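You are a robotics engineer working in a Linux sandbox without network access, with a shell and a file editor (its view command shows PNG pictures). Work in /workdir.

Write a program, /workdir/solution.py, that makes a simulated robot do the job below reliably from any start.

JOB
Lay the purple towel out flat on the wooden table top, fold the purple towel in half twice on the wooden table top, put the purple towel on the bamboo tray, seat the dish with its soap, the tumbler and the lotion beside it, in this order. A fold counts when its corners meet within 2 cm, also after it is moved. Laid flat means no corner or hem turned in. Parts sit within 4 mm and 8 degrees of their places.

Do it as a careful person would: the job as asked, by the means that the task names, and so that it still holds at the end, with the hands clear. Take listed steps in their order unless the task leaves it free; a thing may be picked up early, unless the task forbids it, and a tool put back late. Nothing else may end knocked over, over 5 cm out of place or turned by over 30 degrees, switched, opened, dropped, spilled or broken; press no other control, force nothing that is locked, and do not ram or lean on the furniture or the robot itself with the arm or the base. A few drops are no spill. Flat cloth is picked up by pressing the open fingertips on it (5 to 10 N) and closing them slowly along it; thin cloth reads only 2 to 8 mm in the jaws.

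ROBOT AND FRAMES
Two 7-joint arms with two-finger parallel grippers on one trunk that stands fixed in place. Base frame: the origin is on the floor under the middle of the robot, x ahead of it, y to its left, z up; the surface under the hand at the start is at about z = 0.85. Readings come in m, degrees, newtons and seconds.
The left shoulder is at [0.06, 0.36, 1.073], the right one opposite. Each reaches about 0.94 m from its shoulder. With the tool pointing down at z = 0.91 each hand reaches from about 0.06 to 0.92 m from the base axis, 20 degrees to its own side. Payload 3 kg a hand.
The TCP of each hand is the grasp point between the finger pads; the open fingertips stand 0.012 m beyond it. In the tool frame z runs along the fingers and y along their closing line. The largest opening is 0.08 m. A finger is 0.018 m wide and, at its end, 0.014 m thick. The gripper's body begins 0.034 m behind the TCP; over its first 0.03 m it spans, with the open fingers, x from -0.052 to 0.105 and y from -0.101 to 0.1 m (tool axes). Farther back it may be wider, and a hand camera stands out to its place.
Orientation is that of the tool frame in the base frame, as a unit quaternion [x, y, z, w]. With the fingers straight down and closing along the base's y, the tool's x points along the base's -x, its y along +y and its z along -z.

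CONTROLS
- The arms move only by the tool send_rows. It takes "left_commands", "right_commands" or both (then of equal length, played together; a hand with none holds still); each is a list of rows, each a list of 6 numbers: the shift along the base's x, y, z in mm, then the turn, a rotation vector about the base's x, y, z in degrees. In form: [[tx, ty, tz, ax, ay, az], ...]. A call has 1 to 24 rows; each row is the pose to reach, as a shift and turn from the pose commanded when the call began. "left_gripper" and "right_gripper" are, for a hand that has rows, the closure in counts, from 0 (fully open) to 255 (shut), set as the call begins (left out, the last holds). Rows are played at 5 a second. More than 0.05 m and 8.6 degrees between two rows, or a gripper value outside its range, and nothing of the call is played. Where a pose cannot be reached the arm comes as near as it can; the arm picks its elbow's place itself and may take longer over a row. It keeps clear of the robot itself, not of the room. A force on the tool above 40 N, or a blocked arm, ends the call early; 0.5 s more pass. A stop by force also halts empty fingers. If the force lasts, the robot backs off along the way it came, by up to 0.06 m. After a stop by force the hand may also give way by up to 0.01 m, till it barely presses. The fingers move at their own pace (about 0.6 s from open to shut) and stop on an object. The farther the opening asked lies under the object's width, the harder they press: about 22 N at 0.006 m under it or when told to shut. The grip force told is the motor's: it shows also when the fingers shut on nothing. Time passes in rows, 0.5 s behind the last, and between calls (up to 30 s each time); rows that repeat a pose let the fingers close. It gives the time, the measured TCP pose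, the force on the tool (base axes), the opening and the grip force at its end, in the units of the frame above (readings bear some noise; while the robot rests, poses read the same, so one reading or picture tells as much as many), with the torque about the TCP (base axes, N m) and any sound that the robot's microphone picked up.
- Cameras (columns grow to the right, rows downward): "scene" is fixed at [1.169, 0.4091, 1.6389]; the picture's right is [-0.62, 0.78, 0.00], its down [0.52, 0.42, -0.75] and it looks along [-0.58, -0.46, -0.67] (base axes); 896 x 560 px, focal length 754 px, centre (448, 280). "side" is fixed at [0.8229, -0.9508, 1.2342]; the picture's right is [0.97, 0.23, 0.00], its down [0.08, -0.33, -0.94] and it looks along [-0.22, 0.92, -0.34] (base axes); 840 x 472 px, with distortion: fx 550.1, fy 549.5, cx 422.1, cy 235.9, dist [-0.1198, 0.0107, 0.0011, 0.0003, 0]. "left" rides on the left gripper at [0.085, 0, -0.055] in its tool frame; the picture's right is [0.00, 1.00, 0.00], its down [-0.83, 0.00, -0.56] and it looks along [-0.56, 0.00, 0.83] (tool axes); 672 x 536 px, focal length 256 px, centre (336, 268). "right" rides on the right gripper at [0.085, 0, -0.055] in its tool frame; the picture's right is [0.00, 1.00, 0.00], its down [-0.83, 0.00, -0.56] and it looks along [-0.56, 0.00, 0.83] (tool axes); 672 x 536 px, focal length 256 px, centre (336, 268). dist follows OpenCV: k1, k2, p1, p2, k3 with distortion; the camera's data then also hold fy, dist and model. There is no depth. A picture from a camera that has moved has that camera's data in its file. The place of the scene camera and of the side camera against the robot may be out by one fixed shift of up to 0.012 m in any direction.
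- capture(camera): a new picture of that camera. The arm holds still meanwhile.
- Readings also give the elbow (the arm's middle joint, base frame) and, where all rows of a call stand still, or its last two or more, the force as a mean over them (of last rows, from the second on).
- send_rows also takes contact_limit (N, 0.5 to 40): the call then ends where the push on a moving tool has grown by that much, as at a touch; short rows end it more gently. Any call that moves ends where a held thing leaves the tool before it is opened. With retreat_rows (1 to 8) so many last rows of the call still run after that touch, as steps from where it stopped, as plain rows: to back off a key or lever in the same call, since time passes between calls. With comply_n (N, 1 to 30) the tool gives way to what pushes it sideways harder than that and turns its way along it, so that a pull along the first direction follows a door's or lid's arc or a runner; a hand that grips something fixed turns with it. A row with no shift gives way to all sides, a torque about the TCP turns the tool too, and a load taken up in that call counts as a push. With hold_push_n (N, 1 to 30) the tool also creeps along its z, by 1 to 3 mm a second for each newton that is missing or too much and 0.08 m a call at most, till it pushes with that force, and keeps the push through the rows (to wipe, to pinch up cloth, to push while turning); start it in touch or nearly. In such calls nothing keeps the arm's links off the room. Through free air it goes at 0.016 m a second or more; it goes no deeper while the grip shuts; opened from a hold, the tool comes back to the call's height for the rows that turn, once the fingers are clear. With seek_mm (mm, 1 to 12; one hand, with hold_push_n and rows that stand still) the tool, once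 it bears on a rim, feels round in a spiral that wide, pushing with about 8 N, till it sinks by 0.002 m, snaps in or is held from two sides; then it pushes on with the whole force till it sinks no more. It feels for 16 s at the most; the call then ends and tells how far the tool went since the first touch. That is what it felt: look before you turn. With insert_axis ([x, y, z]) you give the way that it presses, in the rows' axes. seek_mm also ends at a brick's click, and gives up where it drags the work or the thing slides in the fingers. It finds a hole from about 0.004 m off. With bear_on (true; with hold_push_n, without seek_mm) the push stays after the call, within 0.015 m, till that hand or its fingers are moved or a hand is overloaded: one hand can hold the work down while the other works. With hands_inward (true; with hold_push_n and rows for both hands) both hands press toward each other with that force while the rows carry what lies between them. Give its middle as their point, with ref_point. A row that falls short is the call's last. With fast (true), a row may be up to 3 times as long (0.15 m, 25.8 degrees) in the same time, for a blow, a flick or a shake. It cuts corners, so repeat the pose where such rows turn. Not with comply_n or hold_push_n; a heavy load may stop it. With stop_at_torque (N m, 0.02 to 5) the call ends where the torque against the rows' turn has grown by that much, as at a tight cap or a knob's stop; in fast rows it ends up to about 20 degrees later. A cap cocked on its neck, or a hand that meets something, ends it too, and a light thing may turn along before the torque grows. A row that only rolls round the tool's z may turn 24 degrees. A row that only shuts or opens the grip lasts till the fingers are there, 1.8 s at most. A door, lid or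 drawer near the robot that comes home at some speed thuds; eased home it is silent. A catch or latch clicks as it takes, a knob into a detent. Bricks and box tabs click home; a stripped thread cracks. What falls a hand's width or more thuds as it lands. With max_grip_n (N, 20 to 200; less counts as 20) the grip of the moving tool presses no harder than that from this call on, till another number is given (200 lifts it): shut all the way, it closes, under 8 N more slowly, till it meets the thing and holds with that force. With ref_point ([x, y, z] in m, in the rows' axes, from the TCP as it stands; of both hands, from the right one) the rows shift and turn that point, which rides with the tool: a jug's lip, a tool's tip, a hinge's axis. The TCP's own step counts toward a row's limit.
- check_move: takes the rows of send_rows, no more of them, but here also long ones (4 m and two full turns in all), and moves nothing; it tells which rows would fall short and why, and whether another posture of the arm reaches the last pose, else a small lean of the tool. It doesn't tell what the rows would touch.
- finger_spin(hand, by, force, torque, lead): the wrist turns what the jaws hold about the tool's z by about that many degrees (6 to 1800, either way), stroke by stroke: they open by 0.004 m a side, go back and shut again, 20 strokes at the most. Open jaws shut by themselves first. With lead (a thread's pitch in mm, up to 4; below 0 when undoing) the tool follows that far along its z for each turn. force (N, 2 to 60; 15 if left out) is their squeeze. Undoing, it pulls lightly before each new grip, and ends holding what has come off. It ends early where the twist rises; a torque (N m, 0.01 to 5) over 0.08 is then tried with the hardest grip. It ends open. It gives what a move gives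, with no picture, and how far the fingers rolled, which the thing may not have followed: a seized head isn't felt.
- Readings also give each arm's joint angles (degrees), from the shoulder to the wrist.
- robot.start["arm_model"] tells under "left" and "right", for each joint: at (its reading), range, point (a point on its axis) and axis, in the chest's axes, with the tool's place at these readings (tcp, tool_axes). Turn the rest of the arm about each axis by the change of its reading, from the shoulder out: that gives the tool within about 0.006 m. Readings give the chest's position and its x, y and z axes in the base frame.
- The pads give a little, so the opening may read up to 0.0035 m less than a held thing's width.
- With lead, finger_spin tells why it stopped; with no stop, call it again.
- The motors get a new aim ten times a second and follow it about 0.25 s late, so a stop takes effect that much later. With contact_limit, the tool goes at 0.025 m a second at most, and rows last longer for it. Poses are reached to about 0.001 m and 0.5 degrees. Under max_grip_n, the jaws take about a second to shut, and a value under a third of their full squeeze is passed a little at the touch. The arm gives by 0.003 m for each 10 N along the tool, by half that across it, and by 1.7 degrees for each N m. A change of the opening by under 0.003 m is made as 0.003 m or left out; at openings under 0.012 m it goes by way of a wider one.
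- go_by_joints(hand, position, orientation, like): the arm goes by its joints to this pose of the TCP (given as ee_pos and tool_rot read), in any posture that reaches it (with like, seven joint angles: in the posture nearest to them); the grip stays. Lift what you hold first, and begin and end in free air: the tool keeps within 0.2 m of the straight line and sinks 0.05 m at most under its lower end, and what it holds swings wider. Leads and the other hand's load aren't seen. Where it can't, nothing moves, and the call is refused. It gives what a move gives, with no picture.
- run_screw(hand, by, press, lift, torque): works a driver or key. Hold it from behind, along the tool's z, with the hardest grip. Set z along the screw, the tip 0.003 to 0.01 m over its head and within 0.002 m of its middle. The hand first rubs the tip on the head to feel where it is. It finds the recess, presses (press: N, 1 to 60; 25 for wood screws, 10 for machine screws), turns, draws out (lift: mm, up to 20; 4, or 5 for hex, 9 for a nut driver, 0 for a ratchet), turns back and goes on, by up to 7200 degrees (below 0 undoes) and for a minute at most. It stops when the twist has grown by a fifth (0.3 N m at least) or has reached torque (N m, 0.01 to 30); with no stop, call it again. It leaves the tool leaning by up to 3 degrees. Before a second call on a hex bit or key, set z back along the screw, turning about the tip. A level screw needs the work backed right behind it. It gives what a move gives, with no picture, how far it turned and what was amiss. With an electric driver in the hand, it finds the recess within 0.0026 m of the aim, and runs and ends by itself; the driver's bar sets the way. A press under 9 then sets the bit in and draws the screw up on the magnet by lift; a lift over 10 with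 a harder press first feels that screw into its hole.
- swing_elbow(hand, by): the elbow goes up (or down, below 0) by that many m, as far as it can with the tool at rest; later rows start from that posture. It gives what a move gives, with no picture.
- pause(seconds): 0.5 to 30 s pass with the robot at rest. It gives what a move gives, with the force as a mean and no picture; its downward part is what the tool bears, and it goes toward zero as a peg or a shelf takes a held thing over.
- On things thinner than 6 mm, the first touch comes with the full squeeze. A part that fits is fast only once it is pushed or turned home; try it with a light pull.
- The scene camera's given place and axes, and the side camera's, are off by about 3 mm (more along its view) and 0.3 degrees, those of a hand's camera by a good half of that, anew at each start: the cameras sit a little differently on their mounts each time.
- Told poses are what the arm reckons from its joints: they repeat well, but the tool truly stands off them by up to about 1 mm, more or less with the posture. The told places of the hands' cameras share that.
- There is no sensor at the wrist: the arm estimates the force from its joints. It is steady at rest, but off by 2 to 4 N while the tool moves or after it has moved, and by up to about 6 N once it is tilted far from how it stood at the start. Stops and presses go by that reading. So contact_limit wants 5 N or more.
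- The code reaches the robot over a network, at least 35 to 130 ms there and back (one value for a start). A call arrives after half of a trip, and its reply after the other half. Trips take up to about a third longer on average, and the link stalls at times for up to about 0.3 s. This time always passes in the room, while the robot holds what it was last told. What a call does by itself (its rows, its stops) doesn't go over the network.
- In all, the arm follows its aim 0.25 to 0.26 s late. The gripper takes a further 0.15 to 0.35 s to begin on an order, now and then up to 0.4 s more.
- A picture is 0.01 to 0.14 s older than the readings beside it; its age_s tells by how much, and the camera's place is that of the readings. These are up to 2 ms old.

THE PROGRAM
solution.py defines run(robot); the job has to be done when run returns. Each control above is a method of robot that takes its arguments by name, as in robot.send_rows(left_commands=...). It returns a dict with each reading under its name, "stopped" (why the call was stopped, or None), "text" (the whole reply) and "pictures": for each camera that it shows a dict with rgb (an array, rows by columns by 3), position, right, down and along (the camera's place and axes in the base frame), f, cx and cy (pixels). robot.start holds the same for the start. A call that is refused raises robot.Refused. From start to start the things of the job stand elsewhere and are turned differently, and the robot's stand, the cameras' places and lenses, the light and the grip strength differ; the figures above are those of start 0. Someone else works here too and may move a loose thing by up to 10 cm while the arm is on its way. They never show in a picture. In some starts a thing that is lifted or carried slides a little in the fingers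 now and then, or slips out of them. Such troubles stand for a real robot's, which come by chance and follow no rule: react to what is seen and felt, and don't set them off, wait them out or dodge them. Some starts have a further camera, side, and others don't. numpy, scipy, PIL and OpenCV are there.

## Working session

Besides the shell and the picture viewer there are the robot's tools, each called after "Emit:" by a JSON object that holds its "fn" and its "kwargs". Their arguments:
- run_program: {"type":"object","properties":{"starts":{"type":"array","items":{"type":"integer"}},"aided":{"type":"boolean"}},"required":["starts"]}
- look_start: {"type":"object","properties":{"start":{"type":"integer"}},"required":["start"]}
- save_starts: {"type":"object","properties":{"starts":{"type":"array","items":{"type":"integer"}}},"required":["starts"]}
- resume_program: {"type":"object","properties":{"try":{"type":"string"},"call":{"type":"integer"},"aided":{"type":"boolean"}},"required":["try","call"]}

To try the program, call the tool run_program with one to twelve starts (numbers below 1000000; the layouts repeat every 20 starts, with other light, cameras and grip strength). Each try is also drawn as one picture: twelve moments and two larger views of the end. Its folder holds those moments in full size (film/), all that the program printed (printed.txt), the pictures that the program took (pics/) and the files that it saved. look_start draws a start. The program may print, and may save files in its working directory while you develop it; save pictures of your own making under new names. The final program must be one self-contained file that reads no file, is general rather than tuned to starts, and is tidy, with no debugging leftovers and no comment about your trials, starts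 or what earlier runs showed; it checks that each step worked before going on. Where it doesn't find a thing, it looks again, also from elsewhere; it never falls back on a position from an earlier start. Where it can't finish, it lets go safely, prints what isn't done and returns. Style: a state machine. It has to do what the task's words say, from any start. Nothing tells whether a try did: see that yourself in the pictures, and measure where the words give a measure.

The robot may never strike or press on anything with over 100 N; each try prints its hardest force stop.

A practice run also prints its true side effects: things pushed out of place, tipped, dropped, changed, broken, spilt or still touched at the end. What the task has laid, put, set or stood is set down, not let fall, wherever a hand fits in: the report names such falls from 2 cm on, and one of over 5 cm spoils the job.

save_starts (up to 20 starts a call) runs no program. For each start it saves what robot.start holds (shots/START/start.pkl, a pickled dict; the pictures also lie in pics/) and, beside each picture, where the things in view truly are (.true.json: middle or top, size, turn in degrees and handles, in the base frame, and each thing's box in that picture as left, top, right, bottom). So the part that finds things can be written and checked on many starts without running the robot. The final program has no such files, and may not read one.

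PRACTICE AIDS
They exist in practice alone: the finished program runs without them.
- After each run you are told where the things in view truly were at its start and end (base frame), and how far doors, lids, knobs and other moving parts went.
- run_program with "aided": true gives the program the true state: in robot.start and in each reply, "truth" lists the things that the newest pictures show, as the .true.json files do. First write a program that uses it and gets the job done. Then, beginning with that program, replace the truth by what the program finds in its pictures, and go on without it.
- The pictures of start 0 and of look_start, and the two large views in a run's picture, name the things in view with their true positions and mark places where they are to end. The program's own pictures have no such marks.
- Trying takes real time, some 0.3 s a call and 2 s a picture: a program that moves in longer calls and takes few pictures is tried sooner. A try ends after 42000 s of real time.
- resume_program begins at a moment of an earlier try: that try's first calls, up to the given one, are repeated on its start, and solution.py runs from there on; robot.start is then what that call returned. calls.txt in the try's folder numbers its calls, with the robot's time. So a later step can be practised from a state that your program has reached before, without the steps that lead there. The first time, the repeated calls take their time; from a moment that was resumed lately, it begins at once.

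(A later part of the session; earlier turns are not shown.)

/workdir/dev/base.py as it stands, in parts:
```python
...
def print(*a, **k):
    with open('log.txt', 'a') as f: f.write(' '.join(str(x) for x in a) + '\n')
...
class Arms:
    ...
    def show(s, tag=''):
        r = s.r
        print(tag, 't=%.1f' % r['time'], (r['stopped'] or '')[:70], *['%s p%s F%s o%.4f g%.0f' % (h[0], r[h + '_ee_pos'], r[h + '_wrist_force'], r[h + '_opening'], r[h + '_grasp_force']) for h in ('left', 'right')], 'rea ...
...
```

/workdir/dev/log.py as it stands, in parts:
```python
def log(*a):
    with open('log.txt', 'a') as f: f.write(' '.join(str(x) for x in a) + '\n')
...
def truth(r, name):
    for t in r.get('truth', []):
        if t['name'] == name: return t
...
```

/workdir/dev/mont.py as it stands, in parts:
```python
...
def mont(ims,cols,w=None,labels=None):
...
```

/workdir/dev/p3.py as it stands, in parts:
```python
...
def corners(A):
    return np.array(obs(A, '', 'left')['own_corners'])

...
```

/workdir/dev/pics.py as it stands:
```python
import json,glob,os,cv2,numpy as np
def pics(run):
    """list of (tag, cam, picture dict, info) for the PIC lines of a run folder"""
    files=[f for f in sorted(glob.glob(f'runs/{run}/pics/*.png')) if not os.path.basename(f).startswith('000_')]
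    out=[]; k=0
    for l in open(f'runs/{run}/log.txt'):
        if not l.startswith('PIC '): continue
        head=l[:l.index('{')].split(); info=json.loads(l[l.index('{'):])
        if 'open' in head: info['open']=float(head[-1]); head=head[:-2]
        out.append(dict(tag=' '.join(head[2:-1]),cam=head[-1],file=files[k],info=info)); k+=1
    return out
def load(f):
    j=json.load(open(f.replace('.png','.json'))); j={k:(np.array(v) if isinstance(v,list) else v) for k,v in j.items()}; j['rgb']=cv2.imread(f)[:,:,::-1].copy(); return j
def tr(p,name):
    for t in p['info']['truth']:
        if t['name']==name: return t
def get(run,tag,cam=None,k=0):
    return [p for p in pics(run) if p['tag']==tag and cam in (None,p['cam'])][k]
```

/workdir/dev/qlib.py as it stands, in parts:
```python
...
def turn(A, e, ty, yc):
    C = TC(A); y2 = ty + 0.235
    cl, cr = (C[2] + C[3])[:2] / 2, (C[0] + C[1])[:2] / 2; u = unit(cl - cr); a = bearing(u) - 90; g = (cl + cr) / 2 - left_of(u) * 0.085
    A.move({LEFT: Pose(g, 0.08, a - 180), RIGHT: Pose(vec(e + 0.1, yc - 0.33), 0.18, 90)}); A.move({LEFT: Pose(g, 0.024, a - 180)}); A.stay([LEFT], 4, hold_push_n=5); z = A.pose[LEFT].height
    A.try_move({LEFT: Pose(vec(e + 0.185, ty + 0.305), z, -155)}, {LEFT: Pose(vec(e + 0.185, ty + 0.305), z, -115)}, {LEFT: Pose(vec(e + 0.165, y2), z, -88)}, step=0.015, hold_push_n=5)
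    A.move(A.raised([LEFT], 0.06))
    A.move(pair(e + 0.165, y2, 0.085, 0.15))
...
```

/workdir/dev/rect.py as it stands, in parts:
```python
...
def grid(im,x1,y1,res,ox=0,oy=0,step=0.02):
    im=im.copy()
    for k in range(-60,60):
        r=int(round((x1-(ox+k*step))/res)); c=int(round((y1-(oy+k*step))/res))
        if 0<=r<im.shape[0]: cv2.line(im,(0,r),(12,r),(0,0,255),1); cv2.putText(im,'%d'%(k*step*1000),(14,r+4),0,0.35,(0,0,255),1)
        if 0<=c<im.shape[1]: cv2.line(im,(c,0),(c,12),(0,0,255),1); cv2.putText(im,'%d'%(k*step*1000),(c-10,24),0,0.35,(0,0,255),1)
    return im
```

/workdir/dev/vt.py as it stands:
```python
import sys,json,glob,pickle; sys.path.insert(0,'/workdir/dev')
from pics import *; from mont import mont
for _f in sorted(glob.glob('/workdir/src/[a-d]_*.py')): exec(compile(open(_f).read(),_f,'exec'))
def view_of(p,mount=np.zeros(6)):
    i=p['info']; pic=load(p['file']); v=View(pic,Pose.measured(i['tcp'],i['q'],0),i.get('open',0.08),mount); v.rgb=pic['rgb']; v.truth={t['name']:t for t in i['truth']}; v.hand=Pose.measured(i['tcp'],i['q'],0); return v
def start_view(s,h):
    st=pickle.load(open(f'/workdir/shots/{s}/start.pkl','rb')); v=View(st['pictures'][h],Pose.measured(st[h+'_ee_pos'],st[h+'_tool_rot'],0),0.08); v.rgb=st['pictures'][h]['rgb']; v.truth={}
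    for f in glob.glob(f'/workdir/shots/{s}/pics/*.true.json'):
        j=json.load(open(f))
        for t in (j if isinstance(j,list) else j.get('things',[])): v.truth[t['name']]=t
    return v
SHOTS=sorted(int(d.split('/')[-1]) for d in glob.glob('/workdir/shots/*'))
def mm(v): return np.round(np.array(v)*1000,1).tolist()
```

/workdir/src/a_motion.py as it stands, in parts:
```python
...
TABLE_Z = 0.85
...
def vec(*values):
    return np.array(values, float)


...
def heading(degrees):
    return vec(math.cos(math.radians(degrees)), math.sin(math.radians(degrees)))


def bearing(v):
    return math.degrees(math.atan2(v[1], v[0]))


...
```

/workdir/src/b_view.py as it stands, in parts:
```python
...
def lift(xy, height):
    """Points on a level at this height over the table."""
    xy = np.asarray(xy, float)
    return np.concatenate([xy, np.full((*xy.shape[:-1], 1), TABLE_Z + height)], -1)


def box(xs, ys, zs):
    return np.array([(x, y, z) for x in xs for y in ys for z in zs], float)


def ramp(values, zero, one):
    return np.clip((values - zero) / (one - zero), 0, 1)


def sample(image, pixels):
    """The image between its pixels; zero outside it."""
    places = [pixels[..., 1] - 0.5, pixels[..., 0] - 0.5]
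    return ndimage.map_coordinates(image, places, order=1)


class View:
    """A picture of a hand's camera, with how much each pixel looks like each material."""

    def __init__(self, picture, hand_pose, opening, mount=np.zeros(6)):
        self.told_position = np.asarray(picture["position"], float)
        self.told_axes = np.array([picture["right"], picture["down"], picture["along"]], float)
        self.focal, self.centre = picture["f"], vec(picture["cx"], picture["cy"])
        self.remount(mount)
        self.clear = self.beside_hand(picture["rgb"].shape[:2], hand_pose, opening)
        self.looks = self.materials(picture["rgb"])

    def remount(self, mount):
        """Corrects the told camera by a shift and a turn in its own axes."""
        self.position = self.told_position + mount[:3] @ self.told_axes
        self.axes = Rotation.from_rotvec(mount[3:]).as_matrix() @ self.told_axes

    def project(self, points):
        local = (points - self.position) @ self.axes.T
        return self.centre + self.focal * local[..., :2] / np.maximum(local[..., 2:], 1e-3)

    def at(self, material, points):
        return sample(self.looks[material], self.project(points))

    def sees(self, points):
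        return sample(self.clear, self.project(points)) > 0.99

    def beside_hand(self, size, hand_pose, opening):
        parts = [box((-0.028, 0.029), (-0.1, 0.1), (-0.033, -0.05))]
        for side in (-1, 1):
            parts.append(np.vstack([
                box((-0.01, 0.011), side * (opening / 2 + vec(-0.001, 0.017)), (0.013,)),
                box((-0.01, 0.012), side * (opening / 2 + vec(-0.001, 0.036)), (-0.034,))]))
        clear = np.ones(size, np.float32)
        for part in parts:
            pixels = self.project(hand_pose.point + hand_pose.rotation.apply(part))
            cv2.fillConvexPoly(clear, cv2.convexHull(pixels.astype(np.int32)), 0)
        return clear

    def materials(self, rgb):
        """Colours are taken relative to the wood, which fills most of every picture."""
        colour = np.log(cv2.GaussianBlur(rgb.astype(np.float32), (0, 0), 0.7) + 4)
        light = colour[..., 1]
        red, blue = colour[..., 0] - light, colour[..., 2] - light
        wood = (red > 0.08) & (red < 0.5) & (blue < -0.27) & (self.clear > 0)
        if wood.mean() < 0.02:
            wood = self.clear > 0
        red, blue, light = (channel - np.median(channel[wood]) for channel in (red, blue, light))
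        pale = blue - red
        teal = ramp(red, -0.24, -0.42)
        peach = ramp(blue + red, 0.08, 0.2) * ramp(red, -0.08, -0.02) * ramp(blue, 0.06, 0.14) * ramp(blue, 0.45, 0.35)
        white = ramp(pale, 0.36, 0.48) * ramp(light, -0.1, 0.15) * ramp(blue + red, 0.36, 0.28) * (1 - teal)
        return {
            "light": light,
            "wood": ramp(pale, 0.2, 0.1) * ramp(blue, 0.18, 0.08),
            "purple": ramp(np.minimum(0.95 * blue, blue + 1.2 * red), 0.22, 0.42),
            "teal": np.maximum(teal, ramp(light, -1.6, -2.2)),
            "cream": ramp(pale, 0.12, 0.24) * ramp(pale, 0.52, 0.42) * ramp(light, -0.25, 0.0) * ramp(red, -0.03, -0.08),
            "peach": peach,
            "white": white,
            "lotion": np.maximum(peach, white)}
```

View /workdir/pics/m.png

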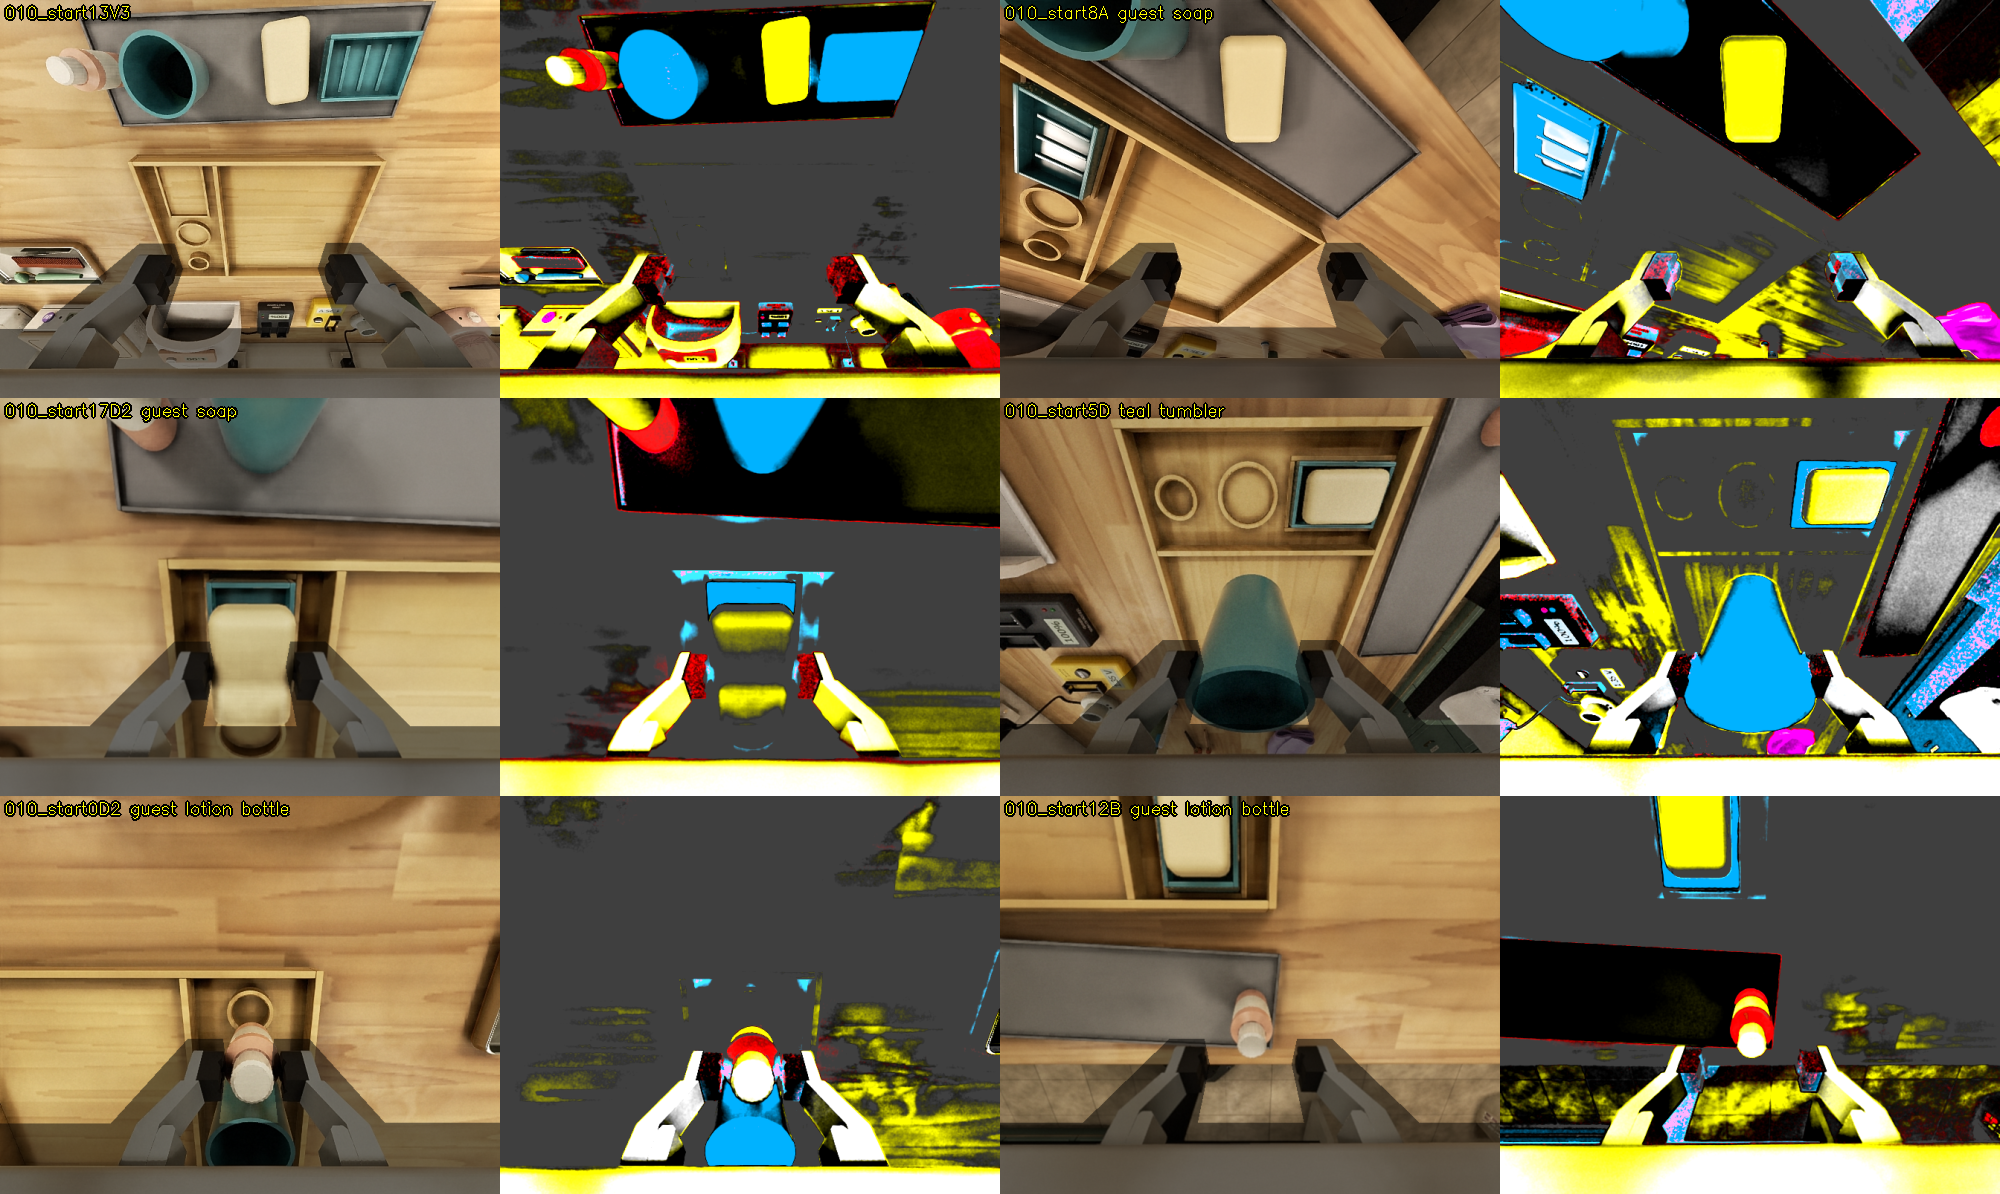

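```bash
cd /workdir; python - <<'E'
s=open('src/b_view.py').read()
s=s.replace("box((-0.028, 0.029), (-0.1, 0.1), (-0.033, -0.05))","box((-0.028, 0.024), (-0.1, 0.1), (-0.036, -0.05))")
s=s.replace("box((-0.01, 0.011), side * (opening / 2 + vec(-0.001, 0.017)), (0.013,))","box((-0.009, 0.009), side * (opening / 2 + vec(-0.001, 0.015)), (0.0115,))")
s=s.replace("box((-0.01, 0.012), side * (opening / 2 + vec(-0.001, 0.036)), (-0.034,))","box((-0.01, 0.011), side * (opening / 2 + vec(-0.001, 0.03)), (-0.034,))")
s=s.replace("""        self.looks = self.materials(picture["rgb"])
""","""        self.colour = cv2.GaussianBlur(picture["rgb"].astype(np.float32), (0, 0), 0.7)
        self.looks = self.materials()
""").replace("def materials(self, rgb):","def materials(self):").replace("colour = np.log(cv2.GaussianBlur(rgb.astype(np.float32), (0, 0), 0.7) + 4)","colour = np.log(self.colour + 4)")
s=s.replace("np.maximum(teal, ramp(light, -1.6, -2.2))","np.maximum(teal, ramp(light, -1.8, -2.4) * ramp(red, 0.0, -0.15))")
s=s.replace("ramp(pale, 0.12, 0.24) * ramp(pale, 0.52, 0.42) * ramp(light, -0.25, 0.0) * ramp(red, -0.03, -0.08)","ramp(pale, 0.16, 0.28) * ramp(pale, 0.52, 0.42) * ramp(light, -0.15, 0.1) * ramp(red, -0.04, -0.09)")
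open('src/b_view.py','w').write(s)
E
cat > src/c_models.py <<'E'


# ---------------------------------------------------------------- rigid things

@dataclass(frozen=True)
class Place:
    """Where a rigid thing is: the middle of its foot and its turn."""
    origin: np.ndarray
    turn: Rotation

    @staticmethod
    def upright(xy, height, yaw=0.0):
        return Place(lift(xy, height), Rotation.from_euler("z", yaw, degrees=True))

    @property
    def xy(self):
        return self.origin[:2]

    @property
    def height(self):
        return self.origin[2] - TABLE_Z

    @property
    def yaw(self):
        return bearing(self.turn.apply([1, 0, 0]))

    @property
    def tilt(self):
        return math.degrees(math.acos(min(1.0, self.turn.apply([0, 0, 1])[2])))

    def of(self, points):
        return self.origin + np.asarray(points) @ self.turn.as_matrix().T

    def nudged(self, by):
        return Place(self.of(by[:3]), self.turn * Rotation.from_rotvec(by[3:]))


def circle(radius, z, count=32, centre=(0.0, 0.0)):
    return np.array([[*(centre + radius * heading(360 * k / count)), z] for k in range(count)])


def rounded(length, width, radius, z):
    return np.array([[*(vec(x * (length / 2 - radius), y * (width / 2 - radius)) + radius * heading(start + a)), z]
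                     for x, y, start in ((1, 1, 0), (-1, 1, 90), (-1, -1, 180), (1, -1, 270))
                     for a in (0, 30, 60, 90)])


def along_loop(corners, spacing, measure=None):
    """Evenly spaced points on a closed polygon, each with the number of its side."""
    measure = corners if measure is None else measure
    lengths = np.linalg.norm(np.roll(measure, -1, 0) - measure, axis=1)
    ends = np.cumsum(lengths)
    run = np.arange(spacing / 2, ends[-1], spacing)
    side = np.searchsorted(ends, run)
    share = 1 - (ends[side] - run) / lengths[side]
    return corners[side] + (np.roll(corners, -1, 0) - corners)[side] * share[:, None], side


def outward(tangents):
    return np.c_[tangents[:, 1], -tangents[:, 0]] / np.linalg.norm(tangents, axis=1, keepdims=True)


PROFILE_STEP = 0.5


def falls(values):
    return values[:, :-2] - values[:, 2:]


def find_edges(shape, place, view, reach):
    """Outline points of a shape, their normals in the picture, the edge's pixel and its clearness."""
    points, normals = shape.outline(place, view)
    pixels = view.project(place.of(points))
    steps = np.arange(-reach - 1, reach + 1.01, PROFILE_STEP)
    across = pixels[:, None] + normals[:, None] * steps[None, :, None]
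    contrast = shape.contrast(view, across, fine=reach < 4)
    steps = steps[1:-1]
    best = 1 + np.argmax((contrast * np.exp(-0.5 * (steps / reach) ** 2))[:, 1:-1], axis=1)
    before, peak, after = (contrast[np.arange(len(points)), best + k] for k in (-1, 0, 1))
    between = np.clip(0.5 * (before - after) / np.minimum(before - 2 * peak + after, -1e-9), -1, 1)
    offsets = steps[best] + PROFILE_STEP * between
    seen = sample(view.clear, across).min(axis=1) > 0.99
    clearness = np.clip(peak, 0, 1) * (peak >= 0.97 * np.maximum(before, after))
    return points[seen], normals[seen], (pixels + normals * offsets[:, None])[seen], clearness[seen]


def misses(place, view, edges):
    points, normals, pixels, _ = edges
    return np.sum((view.project(place.of(points)) - pixels) * normals, axis=1)


def fit(shape, guess, views, slack, reaches=(8, 5, 3, 2), mount_slack=()):
    """Moves a shape onto its edges in the views; slack is how freely it may shift and turn.

    With mount_slack the camera's seat on the hand is fitted as well.
    Gives the place, the share of the outline that met an edge, and the mount.
    """
    scale = vec(*slack, *mount_slack)
    state = np.zeros(len(scale))

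    def placed(state):
        if len(mount_slack):
            for view in views:
                view.remount((state * scale)[6:])
        return guess.nudged((state * scale)[:6])

    def residuals(state):
        place = placed(state)
        parts = [np.sqrt(weight) * misses(place, view, found) for view, found, weight in zip(views, edges, weights)]
        return np.concatenate([*parts, state])

    for reach in reaches:
        edges = [find_edges(shape, placed(state), view, reach) for view in views]
        for tolerance in (reach, reach / 2.5, reach / 4):
            place = placed(state)
            weights = [found[3] / (1 + (misses(place, view, found) / tolerance) ** 2) ** 2
                       for view, found in zip(views, edges)]
            now = residuals(state)
            slopes = np.array([(residuals(state + 1e-3 * k) - now) / 1e-3 for k in np.eye(len(state))]).T
            state = state - np.linalg.solve(slopes.T @ slopes, slopes.T @ now)
    place = placed(state)
    met = np.concatenate([(abs(misses(place, view, found)) < 1.3) & (found[3] > 0.2)
                          for view, found in zip(views, edges)])
    return place, met.sum() / max(len(met), 30), (state * scale)[6:]


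def on_level(slide=0.02, turn=0.3, rise=1e-5):
    return slide, slide, rise, 1e-5, 1e-5, turn


class Tray:
    """The bamboo tray, known by the lit tops of its walls. The seats lie on its -y side."""
    SIZE = vec(0.25, 0.33)
    WALL, WALL_HEIGHT, FLOOR = 0.007, 0.026, 0.006
    DIVIDER_Y, DIVIDER_WIDTH, DIVIDER_HEIGHT = -0.055, 0.006, 0.02
    BAY = vec(0.0, 0.0535)
    SEAT_Y, SEAT_WALL = -0.108, 0.004
    DISH_SEAT = (-0.0685, 0.087, 0.059, 0.012)
    TUMBLER_SEAT = (0.0185, 0.0265, 0.013)
    LOTION_SEAT = (0.087, 0.016, 0.024)

    def __init__(self):
        x, length, width, height = self.DISH_SEAT
        inside = self.SIZE - 2 * self.WALL
        loops = [rounded(*self.SIZE, 1e-4, self.WALL_HEIGHT), rounded(*inside, 1e-4, self.WALL_HEIGHT)[::-1],
                 rounded(inside[0], self.DIVIDER_WIDTH, 1e-4, self.DIVIDER_HEIGHT) + [0, self.DIVIDER_Y, 0],
                 rounded(length + 2 * self.SEAT_WALL, width + 2 * self.SEAT_WALL, 1e-4, height) + [x, self.SEAT_Y, 0],
                 rounded(length, width, 1e-4, height)[::-1] + [x, self.SEAT_Y, 0]]
        for x, radius, height in (self.TUMBLER_SEAT, self.LOTION_SEAT):
            loops += [circle(radius + self.SEAT_WALL, height, centre=(x, self.SEAT_Y)),
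                      circle(radius, height, centre=(x, self.SEAT_Y))[::-1]]
        self.loops = loops
        self.sample_loops()

    def sample_loops(self, counts=None):
        points, tangents = [], []
        for loop, spacing in zip(self.loops, (0.008,) * 3 + (0.005,) * 2 + (0.003,) * 4):
            on_loop, side = along_loop(loop, spacing)
            points.append(on_loop)
            tangents.append((np.roll(loop, -1, 0) - loop)[side])
        self.part = np.concatenate([[k] * len(p) for k, p in enumerate(points)])
        self.points, tangents = np.vstack(points), np.vstack(tangents)
        self.tangents = tangents / np.linalg.norm(tangents, axis=1, keepdims=True)

    def outline(self, place, view):
        ahead = view.project(place.of(self.points + 0.001 * self.tangents))
        return self.points, outward(view.project(place.of(self.points)) - ahead + 1e-9)

    def contrast(self, view, across, fine):
        green = sample(view.colour[..., 1], across)
        foreign = np.maximum(sample(view.looks["purple"], across), sample(view.looks["teal"], across))
        return falls(green) / (0.12 * green.max(axis=1, keepdims=True) + 5) * (foreign.max(axis=1, keepdims=True) < 0.5)
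E
cat >> dev/vt.py <<'E'
def draw(v,shape,place,col=(0,0,255),z=1,im=None):
    if im is None: im=cv2.resize(v.rgb[:,:,::-1],None,fx=z,fy=z,interpolation=cv2.INTER_CUBIC)
    P,_=shape.outline(place,v)
    for q in v.project(place.of(P)): cv2.circle(im,(int((q[0]*z-.5)*16),int((q[1]*z-.5)*16)),12,col,-1,cv2.LINE_AA,4)
    return im
E
cat > /tmp/t1.py <<'E'
exec(open('dev/vt.py').read())
import time
T=Tray()
for s in [0,2,5,8,12,13,17,18]:
    P=pics(f'010_start{s}')
    vs=[view_of(p) for p in P if (p['tag'],p['cam']) in [('V2','right'),('D ribbed soap dish','right'),('D teal tumbler','right'),('D guest lotion bottle','right')]]
    c=[np.array(v.truth['bamboo guest tray']['centre'][:2]) for v in vs]
    vs=[v for v,q in zip(vs,c) if np.linalg.norm(q-c[0])<.0005]
    t=time.time(); pl,q,m=fit(T,Place.upright(c[0],0),vs,on_level(),mount_slack=[.002]*3+[.004]*3)
    print(s,len(vs),mm(pl.xy-c[0]),round(pl.yaw,2),round(q,2),mm(m),round(time.time()-t,2))
    if s==2: cv2.imwrite('pics/m.png',mont([draw(v,T,pl,z=2)[:800,250:1250] for v in vs],2))
E
python /tmp/t1.py
```

```text
0 4 [-0.2, -0.6] 0.39 0.52 [-1.9, 0.8, 3.2, -1.8, -2.9, 5.2] 0.14
2 4 [0.7, -0.2] 0.17 0.53 [0.8, 2.4, -2.9, -4.4, 3.1, 3.8] 0.14
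5 3 [-1.1, 0.2] 0.14 0.55 [-0.0, 0.8, -1.3, -3.9, -3.1, 1.6] 0.08
8 2 [-0.9, 2.5] 0.27 0.59 [-0.1, -0.5, 0.6, -5.1, 1.4, 0.8] 0.05
12 2 [1.5, 1.6] 0.11 0.54 [-0.0, 1.4, -2.1, -0.2, -2.5, 0.2] 0.05
13 2 [-3.0, 0.1] 0.22 0.57 [0.1, -1.1, 1.3, -3.6, -2.2, 1.7] 0.08
17 2 [1.6, 0.9] 0.03 0.57 [-0.1, 0.1, -0.0, -2.7, -4.0, 2.9] 0.07
18 2 [1.0, -0.7] 0.22 0.58 [0.1, 1.5, -2.1, -1.7, 1.4, 3.9] 0.08
```

View /workdir/pics/m.png

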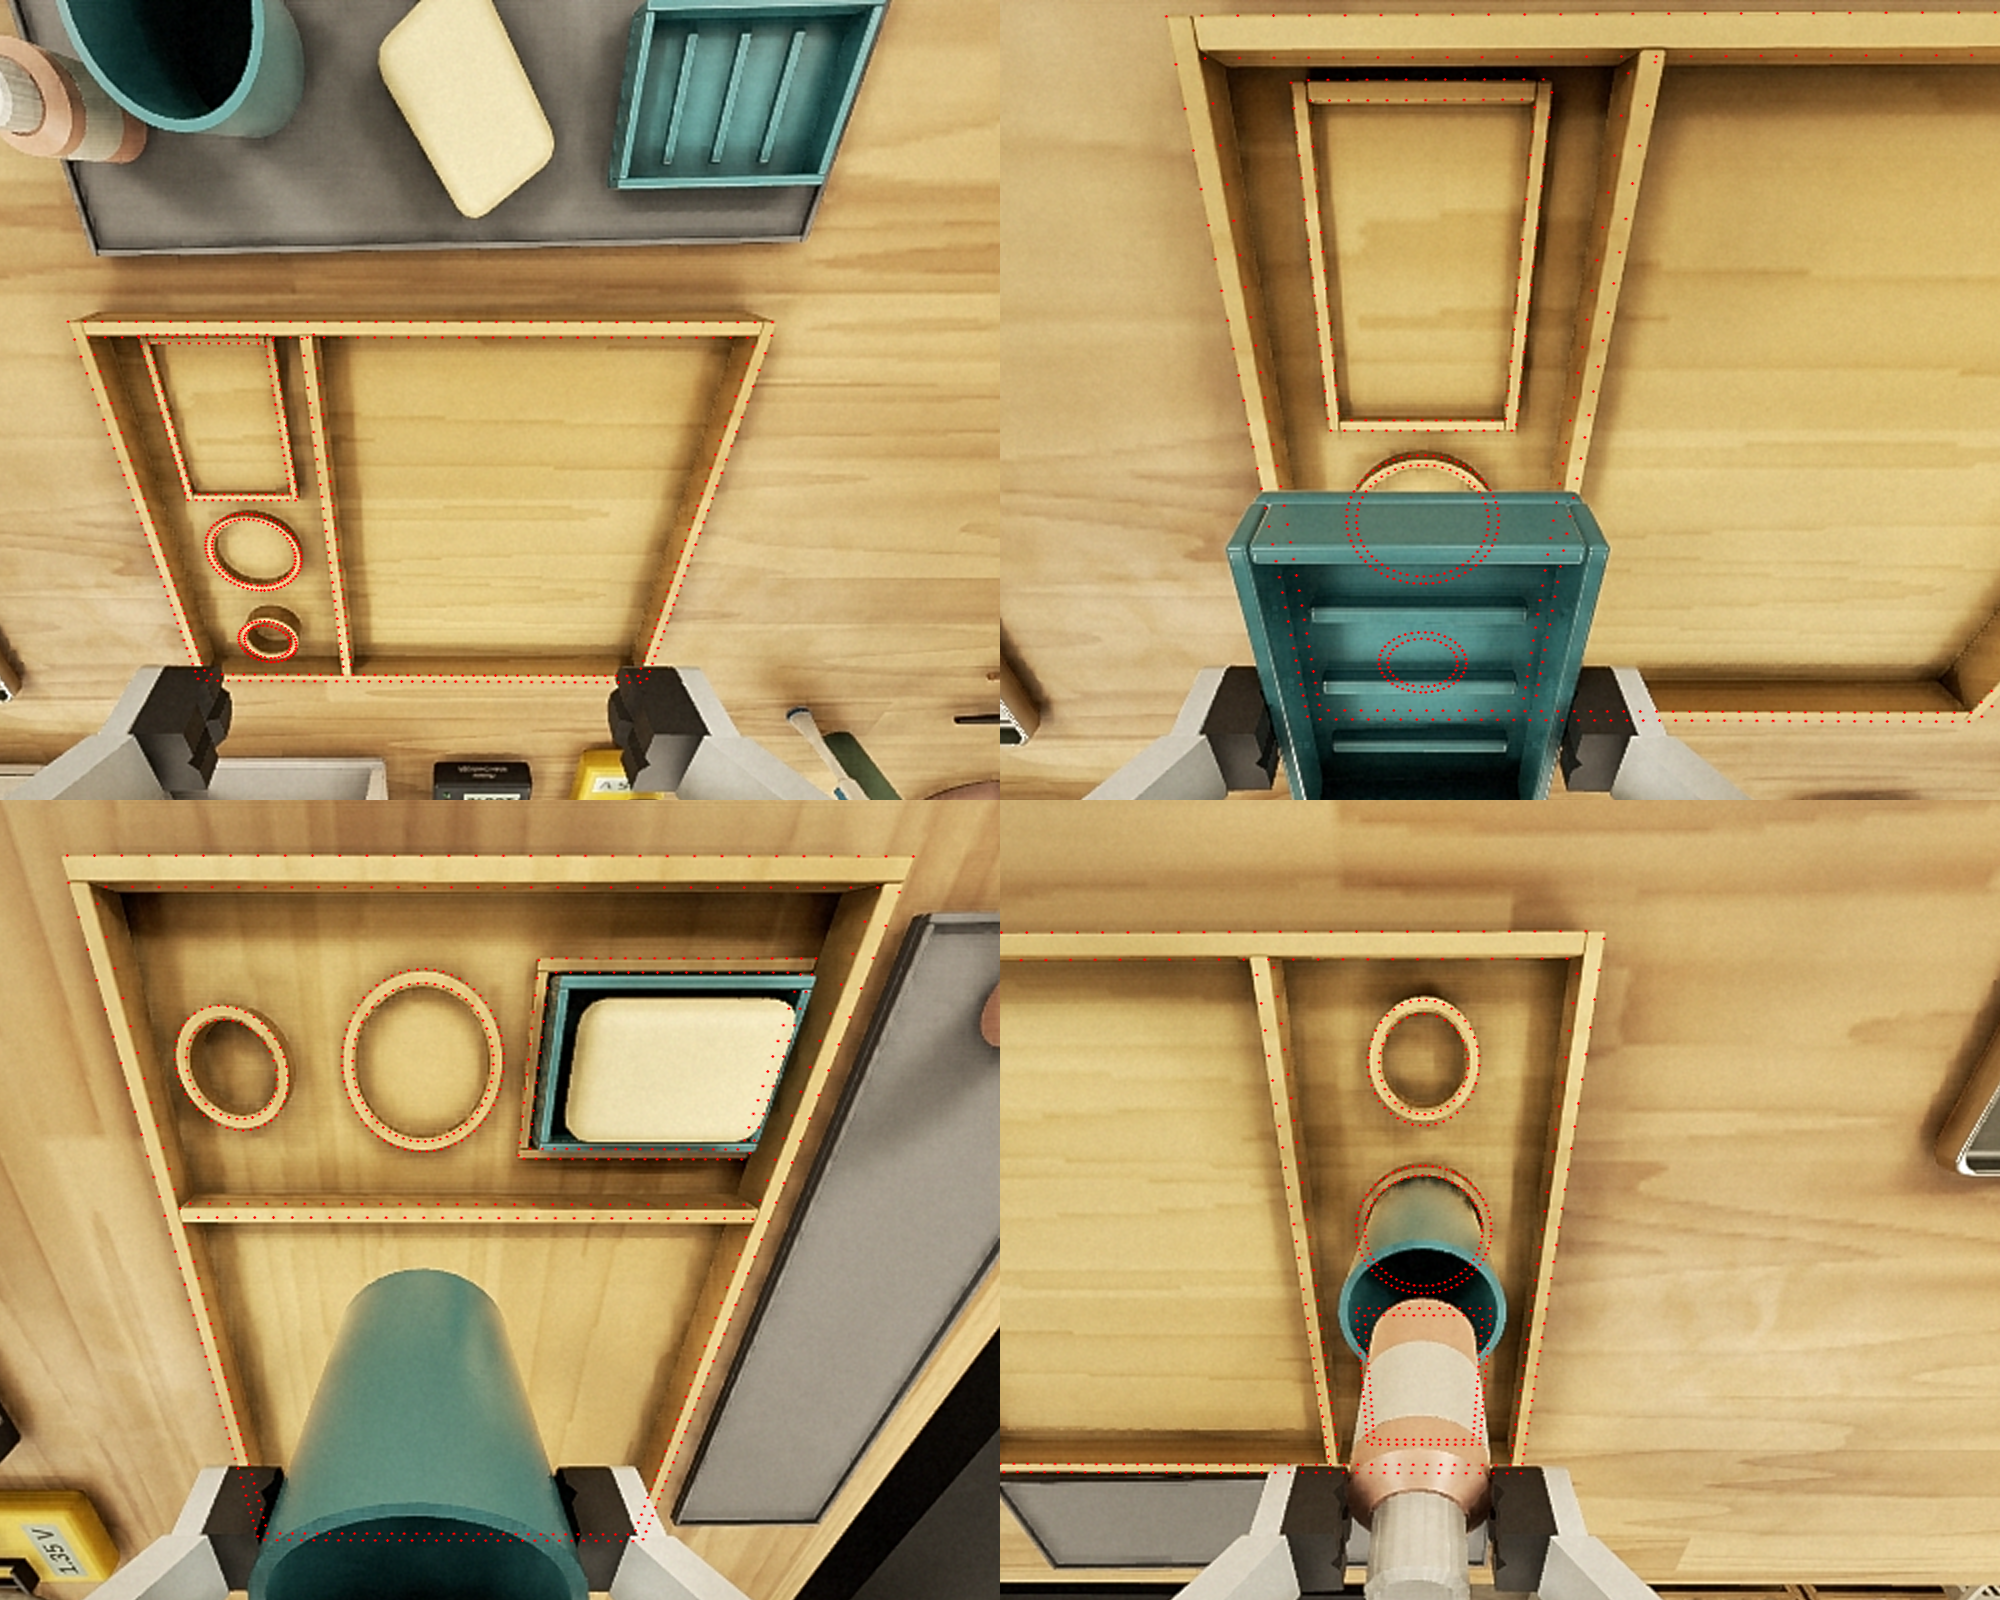

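```bash
cd /workdir; cat > /tmp/t2.py <<'E'
exec(open('dev/vt.py').read())
T=Tray(); base=T.points.copy()
nrm=np.c_[T.tangents[:,1],-T.tangents[:,0],np.zeros(len(base))]
groups=[]
for s in [0,2,5,8,12,13,17,18]:
    P=[p for p in pics(f'010_start{s}') if p['cam']=='right' and p['tag'].split()[0] in('V2','V3','D','E','END','D2') and tr(p,'bamboo guest tray')]
    G={}
    for p in P: t=tr(p,'bamboo guest tray'); G.setdefault((*t['centre'][:2],t['yaw']),[]).append(p)
    k,ps=max(G.items(),key=lambda kv:len(kv[1]))
    groups.append((s,np.array(k[:2]),k[2]+90,[view_of(p) for p in ps]))
corr=np.zeros((9,5))
def pts(c):
    c=c[T.part]; return base+c[:,:3]+nrm*np.c_[c[:,3],c[:,4],0*c[:,4]]
class Idx:
    pass
for it in range(6):
    T.points=pts(corr); rows=[];rhs=[]
    for s,c,yaw,vs in groups:
        pl,q,m=fit(T,Place.upright(c,0,yaw),vs,on_level(),mount_slack=[.002]*3+[.004]*3,reaches=(5,3,2))
        if it==5: print(s,len(vs),mm(pl.xy-c),round(pl.yaw-yaw,2),round(q,2),mm(m))
        for v in vs:
            P,n,px,cl=find_edges(T,pl,v,3 if it<3 else 2)
            idx=np.array([np.argmin(np.abs(T.points-p).sum(1)) for p in P])
            r=misses(pl,v,(P,n,px,cl)); w=np.sqrt(cl/(1+(r/.8)**2)**2)
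            J=np.zeros((len(P),45))
            for k in range(5):
                d=np.zeros((9,5)); d[:,k]=1e-4
                J[np.arange(len(P)),T.part[idx]*5+k]=(misses(pl,v,(pts(corr+d)[idx],n,px,cl))-r)/1e-4
            rows.append(J*w[:,None]); rhs.append(-r*w)
    A=np.vstack(rows+[np.eye(45)*300]); b=np.concatenate(rhs+[np.zeros(45)])
    lock=np.zeros((9,5),bool); lock[0,:3]=lock[1,:3]=True; lock[2,[0,3]]=True
    A[:,lock.ravel()]=0
    corr+=np.linalg.lstsq(A,b,rcond=None)[0].reshape(9,5)
for n,c in zip('outer inner divider dish_out dish_in tumb_out tumb_in lot_out lot_in'.split(),corr): print(n,mm(c))
E
python /tmp/t2.py
```

```text
0 18 [-0.2, -0.3] -0.0 0.69 [-1.1, 0.2, 3.3, 1.1, 0.7, -1.0]
2 16 [0.8, -0.1] 0.01 0.72 [0.9, 2.0, -2.9, -1.8, 4.1, 0.5]
5 12 [-1.0, 0.2] 0.01 0.74 [-0.1, 0.3, -1.3, -1.3, -2.4, -1.6]
8 14 [0.1, 0.5] -0.23 0.66 [-1.5, 0.1, 1.2, -3.8, 3.3, -0.8]
12 14 [0.3, 1.0] -0.22 0.64 [-0.8, 0.5, -2.9, -1.1, -2.5, -0.5]
13 12 [-0.3, -0.0] 0.08 0.75 [-0.2, 0.6, 3.9, -2.3, -0.9, 1.1]
17 8 [0.8, -0.5] -0.43 0.72 [-1.4, -1.0, -0.3, 1.1, -2.8, 2.1]
18 14 [0.3, 0.1] -0.26 0.66 [0.5, 0.8, -2.3, -2.3, 0.9, 0.8]
outer [-0.0, 0.0, -0.0, -0.2, -0.2]
inner [0.0, 0.0, 0.0, -1.0, -1.1]
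divider [0.0, -0.1, 5.7, 0.0, -0.1]
dish_out [0.5, -0.0, -0.1, -0.2, -0.1]
dish_in [0.5, -0.1, -0.3, -0.2, -0.3]
tumb_out [0.4, -0.0, 1.4, -0.9, -0.9]
tumb_in [0.5, -0.2, -0.0, 0.6, 0.8]
lot_out [0.9, -0.1, -3.6, 0.0, -0.1]
lot_in [0.7, -0.1, -4.3, 0.3, 0.2]
```

```bash
cd /workdir; python - <<'E'
s=open('src/c_models.py').read()
s=s[:s.index('class Tray:')]+'''class Tray:
    """The bamboo tray, known by the lit tops of its walls. The seats lie on its -y side."""
    SIZE = vec(0.25, 0.33)
    WALL, HEIGHT, FLOOR = 0.006, 0.026, 0.006
    DIVIDER_Y = -0.055
    BAY, BAY_SIZE = vec(0.0, 0.0535), vec(0.238, 0.211)
    DISH_SEAT, TUMBLER_SEAT, LOTION_SEAT = vec(-0.068, -0.108), vec(0.019, -0.108), vec(0.088, -0.108)

    def __init__(self):
        inside = self.SIZE - 2 * self.WALL
        self.walls = [rectangle(self.SIZE, self.HEIGHT), rectangle(inside, self.HEIGHT)[::-1],
                      rectangle((inside[0], self.WALL), self.HEIGHT, (0, self.DIVIDER_Y))]
        seats = [rectangle((0.095, 0.067), 0.012, self.DISH_SEAT), rectangle((0.087, 0.059), 0.012, self.DISH_SEAT)[::-1],
                 circle(0.03, 0.014, self.TUMBLER_SEAT), circle(0.026, 0.014, self.TUMBLER_SEAT)[::-1],
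                 circle(0.02, 0.02, self.LOTION_SEAT), circle(0.016, 0.02, self.LOTION_SEAT)[::-1]]
        points, tangents = [], []
        for loops, spacing in ((self.walls, 0.008), (seats, 0.004)):
            for loop in loops:
                on_loop, side = along_loop(loop, spacing)
                points.append(on_loop)
                tangents.append((np.roll(loop, -1, 0) - loop)[side])
        self.points, tangents = np.vstack(points), np.vstack(tangents)
        self.tangents = tangents / np.linalg.norm(tangents, axis=1, keepdims=True)

    def outline(self, place, view):
        ahead = view.project(place.of(self.points + 0.001 * self.tangents))
        return self.points, outward(view.project(place.of(self.points)) - ahead + 1e-9)

    def contrast(self, view, across, fine):
        green = sample(view.colour[..., 1], across)
        covered = np.maximum(sample(view.looks["purple"], across), sample(view.looks["teal"], across))
        return falls(green) / (0.12 * green.max(axis=1, keepdims=True) + 5) * (covered.max(axis=1, keepdims=True) < 0.5)

    def search(self, view, grid):
        """The best match of thin bright lines to the walls, anywhere on the grid."""
        points = grid.points(self.HEIGHT)
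        lines = cv2.morphologyEx(view.at("light", points), cv2.MORPH_TOPHAT, np.ones((7, 7), np.uint8))
        lines = (np.minimum(lines, 0.25) * view.at("wood", points) * view.sees(points)).astype(np.float32)
        middle = np.vstack([along_loop(rectangle(self.SIZE - self.WALL, 0), grid.cell)[0],
                            along_loop(rectangle((self.SIZE[0], 1e-4), 0, (0, self.DIVIDER_Y)), 2 * grid.cell)[0]])
        half = round(0.22 / grid.cell)
        best = (-1.0, None)
        for yaw in range(-30, 31, 2):
            pattern = np.zeros((2 * half + 1,) * 2, np.float32)
            cells = np.round(Place.upright((0, 0), 0, yaw).of(middle)[:, :2] / grid.cell).astype(int) + half
            pattern[cells[:, 0], cells[:, 1]] = 1 / len(cells)
            pattern = cv2.GaussianBlur(pattern, (0, 0), 0.8) - cv2.GaussianBlur(pattern, (0, 0), 5)
            match = cv2.filter2D(lines, -1, pattern, borderType=cv2.BORDER_CONSTANT)
            if match.max() > best[0]:
                best = (match.max(), Place.upright(grid.xy(np.unravel_index(match.argmax(), match.shape)), 0, yaw))
        return best[1]


TRAY = Tray()


@dataclass(frozen=True, eq=False)
class Item:
    """One of the goods: a convex body, long side along x, and marks that its materials must show."""
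    name: str
    material: str
    body: np.ndarray
    marks: tuple
    round: bool

    @property
    def size(self):
        return np.ptp(self.body, axis=0)

    def outline(self, place, view):
        pixels = view.project(place.of(self.body))
        hull = cv2.convexHull(pixels.astype(np.float32), returnPoints=False)[:, 0]
        around = cv2.arcLength(pixels[hull].astype(np.float32), True)
        points, side = along_loop(self.body[hull], max(2.0, around / 150), pixels[hull])
        return points, outward((np.roll(pixels[hull], -1, 0) - pixels[hull])[side])

    def contrast(self, view, across, fine):
        like = sample(view.looks[self.material], across)
        if not fine:
            return 2.5 * falls(like)
        change = np.linalg.norm([falls(sample(view.colour[..., k], across)) for k in range(3)], axis=0)
        belief = 0.4 + 0.6 * np.maximum(like[:, :1] - like[:, -1:], 0)
        return change / (change.max(axis=1, keepdims=True) + 8) * belief

    def likeness(self, view, origins, yaw):
        """For each foot point: how well the marks show there and the surroundings differ."""
        turn = Rotation.from_euler("z", yaw, degrees=True)
        shown = [view.at(material, origins[:, None] + turn.apply(points)).mean(axis=1) for material, points in self.marks]
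        top = self.marks[0][1]
        margin = top + 0.008 * np.c_[outward(np.roll(top, -1, 0)[:, :2] - np.roll(top, 1, 0)[:, :2]), 0 * top[:, 2]]
        spill = view.at(self.marks[0][0], origins[:, None] + turn.apply(margin)).mean(axis=1)
        return np.prod(shown, axis=0) * (1 - 0.7 * spill)


def band(length, width, radius, z):
    return along_loop(rounded(length, width, radius, z), 0.006)[0]


DISH = Item("dish", "teal", np.vstack([rounded(0.084, 0.056, 0.001, z) for z in (0, 0.018)]),
            (("teal", band(0.08, 0.052, 0.002, 0.018)),), False)
SOAP = Item("soap", "cream", np.vstack([rounded(0.068 - 2 * d, 0.044 - 2 * d, 0.008 - d, z) for d, z in (
    (0.006, 0), (0.002, 0.002), (0, 0.007), (0, 0.017), (0.002, 0.022), (0.006, 0.024))]),
    (("cream", band(0.061, 0.037, 0.006, 0.022)), ("cream", band(0.04, 0.016, 0.006, 0.024))), False)
TUMBLER = Item("tumbler", "teal", np.vstack([circle(0.0245, 0), circle(0.028, 0.078)]),
               (("teal", circle(0.026, 0.078)), ("teal", circle(0.021, 0.002))), True)
LOTION = Item("lotion", "lotion", np.vstack([circle(0.015, 0), circle(0.015, 0.054), circle(0.0095, 0.078)]),
              (("white", circle(0.0065, 0.078)), ("bottle", circle(0.012, 0.054)), ("bottle", circle(0.011, 0.004))), True)
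GOODS = (DISH, SOAP, TUMBLER, LOTION)
'''
s=s.replace('''def circle(radius, z, count=32, centre=(0.0, 0.0)):
    return np.array([[*(centre + radius * heading(360 * k / count)), z] for k in range(count)])
''','''def circle(radius, z, centre=(0.0, 0.0)):
    return np.array([[*(centre + radius * heading(angle)), z] for angle in range(0, 360, 10)])


def rectangle(size, z, centre=(0.0, 0.0)):
    return np.array([[*(centre + vec(*size) * corner / 2), z] for corner in ((1, 1), (-1, 1), (-1, -1), (1, -1))])
''')
s=s.replace('"bottle"','"lotion"')
open('src/c_models.py','w').write(s)
s=open('src/b_view.py').read()
s=s.replace('''class View:''','''@dataclass(frozen=True)
class Grid:
    """Square cells over a patch of the table; rows run along x and columns along y."""
    low: np.ndarray
    high: np.ndarray
    cell: float

    def points(self, height):
        xs, ys = (np.arange(a, b, self.cell) for a, b in zip(self.low, self.high))
        return lift(np.stack(np.meshgrid(xs, ys, indexing="ij"), -1), height)

    def xy(self, cells):
        return self.low + self.cell * np.asarray(cells)


class View:''')
s=s.replace('''"lotion": np.maximum(peach, white)}''','''"lotion": np.maximum.reduce([peach, white, cream])}''').replace('''            "cream": ramp(pale, 0.16, 0.28) * ramp(pale, 0.52, 0.42) * ramp(light, -0.15, 0.1) * ramp(red, -0.04, -0.09),''','''            "cream": cream,''').replace('''        return {
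            "light"''','''        cream = ramp(pale, 0.16, 0.28) * ramp(pale, 0.52, 0.42) * ramp(light, -0.15, 0.1) * ramp(red, -0.04, -0.09)
        return {
            "light"''')
open('src/b_view.py','w').write(s)
E
cat > /tmp/t3.py <<'E'
exec(open('dev/vt.py').read())
import time
out=[]
for s in SHOTS:
    v=start_view(s,'right'); t=time.time()
    g=Grid(vec(.3,-.75),vec(1.1,.25),.002); pl=TRAY.search(v,g); t1=time.time()-t
    p2,q,_=fit(TRAY,pl,[v],on_level(rise=.003),reaches=(5,3,2)); c=np.array(v.truth['bamboo guest tray']['centre'][:2])
    out.append('%d %s %s y%.1f q%.2f'%(s,mm(pl.xy-c),mm(p2.xy-c),p2.yaw,q))
print(' | '.join(out),t1)
NAME={DISH:'ribbed soap dish',SOAP:'guest soap',TUMBLER:'teal tumbler',LOTION:'guest lotion bottle'}
ims=[]
MOUNT={2:[0.9, 2.0, -2.9, -1.8, 4.1, 0.5]}
for it in GOODS:
  for tag in 'B','D':
    v=view_of(get('010_start2',tag+' '+NAME[it]),np.array(MOUNT[2])/1000); t=v.truth[NAME[it]]
    pl=Place.upright(t['centre'][:2],t['centre'][2]-.85-it.size[2]/2,t['yaw']+90)
    p2,q,_=fit(it,pl,[v],on_level(.003,.05,.001),reaches=(3,2)); print(it.name,tag,mm(p2.origin-pl.origin),round(p2.yaw-pl.yaw,1),round(q,2))
    c=v.project(np.array(t['centre']))*2.5; im=draw(v,it,p2,z=2.5); x,y=int(c[0]),int(c[1]); ims.append(im[max(0,y-290):y+310,x-250:x+250])
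cv2.imwrite('pics/m.png',mont(ims,4))
E
python /tmp/t3.py
```

```text
0 [-1.0, 0.0] [-2.6, 0.6] y0.1 q0.95 | 1 [3.0, -2.0] [2.8, -2.0] y0.0 q0.95 | 2 [-1.0, 0.0] [1.2, 0.8] y0.1 q0.94 | 3 [1.0, 2.0] [1.1, 1.5] y0.2 q0.85 | 4 [1.0, 0.0] [-3.0, 0.9] y0.1 q0.94 | 5 [-1.0, -2.0] [-0.2, -0.9] y0.1 q0.92 | 6 [1.0, -2.0] [0.5, -1.9] y-0.1 q0.95 | 7 [3.0, 0.0] [0.4, 0.6] y-0.2 q0.88 | 8 [1.0, 4.0] [0.4, 2.9] y0.2 q0.94 | 9 [1.0, 0.0] [0.6, 0.8] y0.2 q0.91 | 10 [1.0, -2.0] [-0.5, -1.0] y0.1 q0.93 | 11 [1.0, 0.0] [-0.8, -0.4] y0.0 q0.89 | 12 [1.0, -0.0] [1.7, 0.8] y0.1 q0.86 | 13 [-1.0, 0.0] [-2.4, -0.1] y0.0 q0.92 | 14 [-3.0, 0.0] [-4.3, 0.9] y0.0 q0.88 | 15 [-3.0, -2.0] [-1.3, -1.4] y0.1 q0.97 | 16 [1.0, 0.0] [-0.8, 0.3] y-0.4 q0.87 | 17 [3.0, 0.0] [2.2, -0.4] y-0.2 q0.88 | 18 [1.0, -0.0] [1.8, 0.0] y0.0 q0.92 | 19 [-1.0, -2.0] [-1.3, -2.6] y-0.0 q0.87 | 25 [1.0, -2.0] [-0.3, -1.8] y0.1 q0.98 | 31 [1.0, 2.0] [-0.2, 1.1] y-0.1 q0.90 | 32 [1.0, -2.0] [2.4, -1.6] y0.2 q0.94 | 45 [3.0, -4.0] [1.9, -2.7] y-0.3 q0.92 | 51 [-3.0, 0.0] [-2.4, -0.1] y0.3 q0.87 | 52 [5.0, -0.0] [3.8, -0.7] y0.2 q0.91 | 71 [3.0, 0.0] [0.7, -0.1] y-0.1 q0.92 | 91 [3.0, 2.0] [1.3, 1.8] y0.3 q0.91 | 111 [1.0, 0.0] [1.1, -0.6] y-0.0 q0.93 | 131 [1.0, 0.0] [1.0, -0.7] y-0.1 q0.88 | 151 [1.0, 2.0] [-0.6, 2.6] y0.3 q0.92 | 171 [1.0, -2.0] [-0.7, -1.0] y0.3 q0.86 | 191 [3.0, 0.0] [-0.5, 0.6] y0.2 q0.83 | 211 [-1.0, 2.0] [0.9, 1.5] y0.2 q0.93 | 231 [3.0, 0.0] [1.3, -0.9] y-0.3 q0.91 0.3850102424621582
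dish B [1.0, 0.6, -1.0] -0.0 0.97
dish D [0.8, -0.3, -0.1] 0.1 0.6
soap B [0.9, -0.7, -0.1] -0.0 1.0
soap D [0.7, -0.2, -0.8] 0.2 0.89
tumbler B [0.3, 0.6, -1.8] -0.0 0.63
tumbler D [0.6, 0.8, -0.3] -0.3 0.95
lotion B [1.0, -0.7, -0.7] 0.1 0.63
lotion D [-0.1, -1.0, 0.2] -0.3 0.73
```

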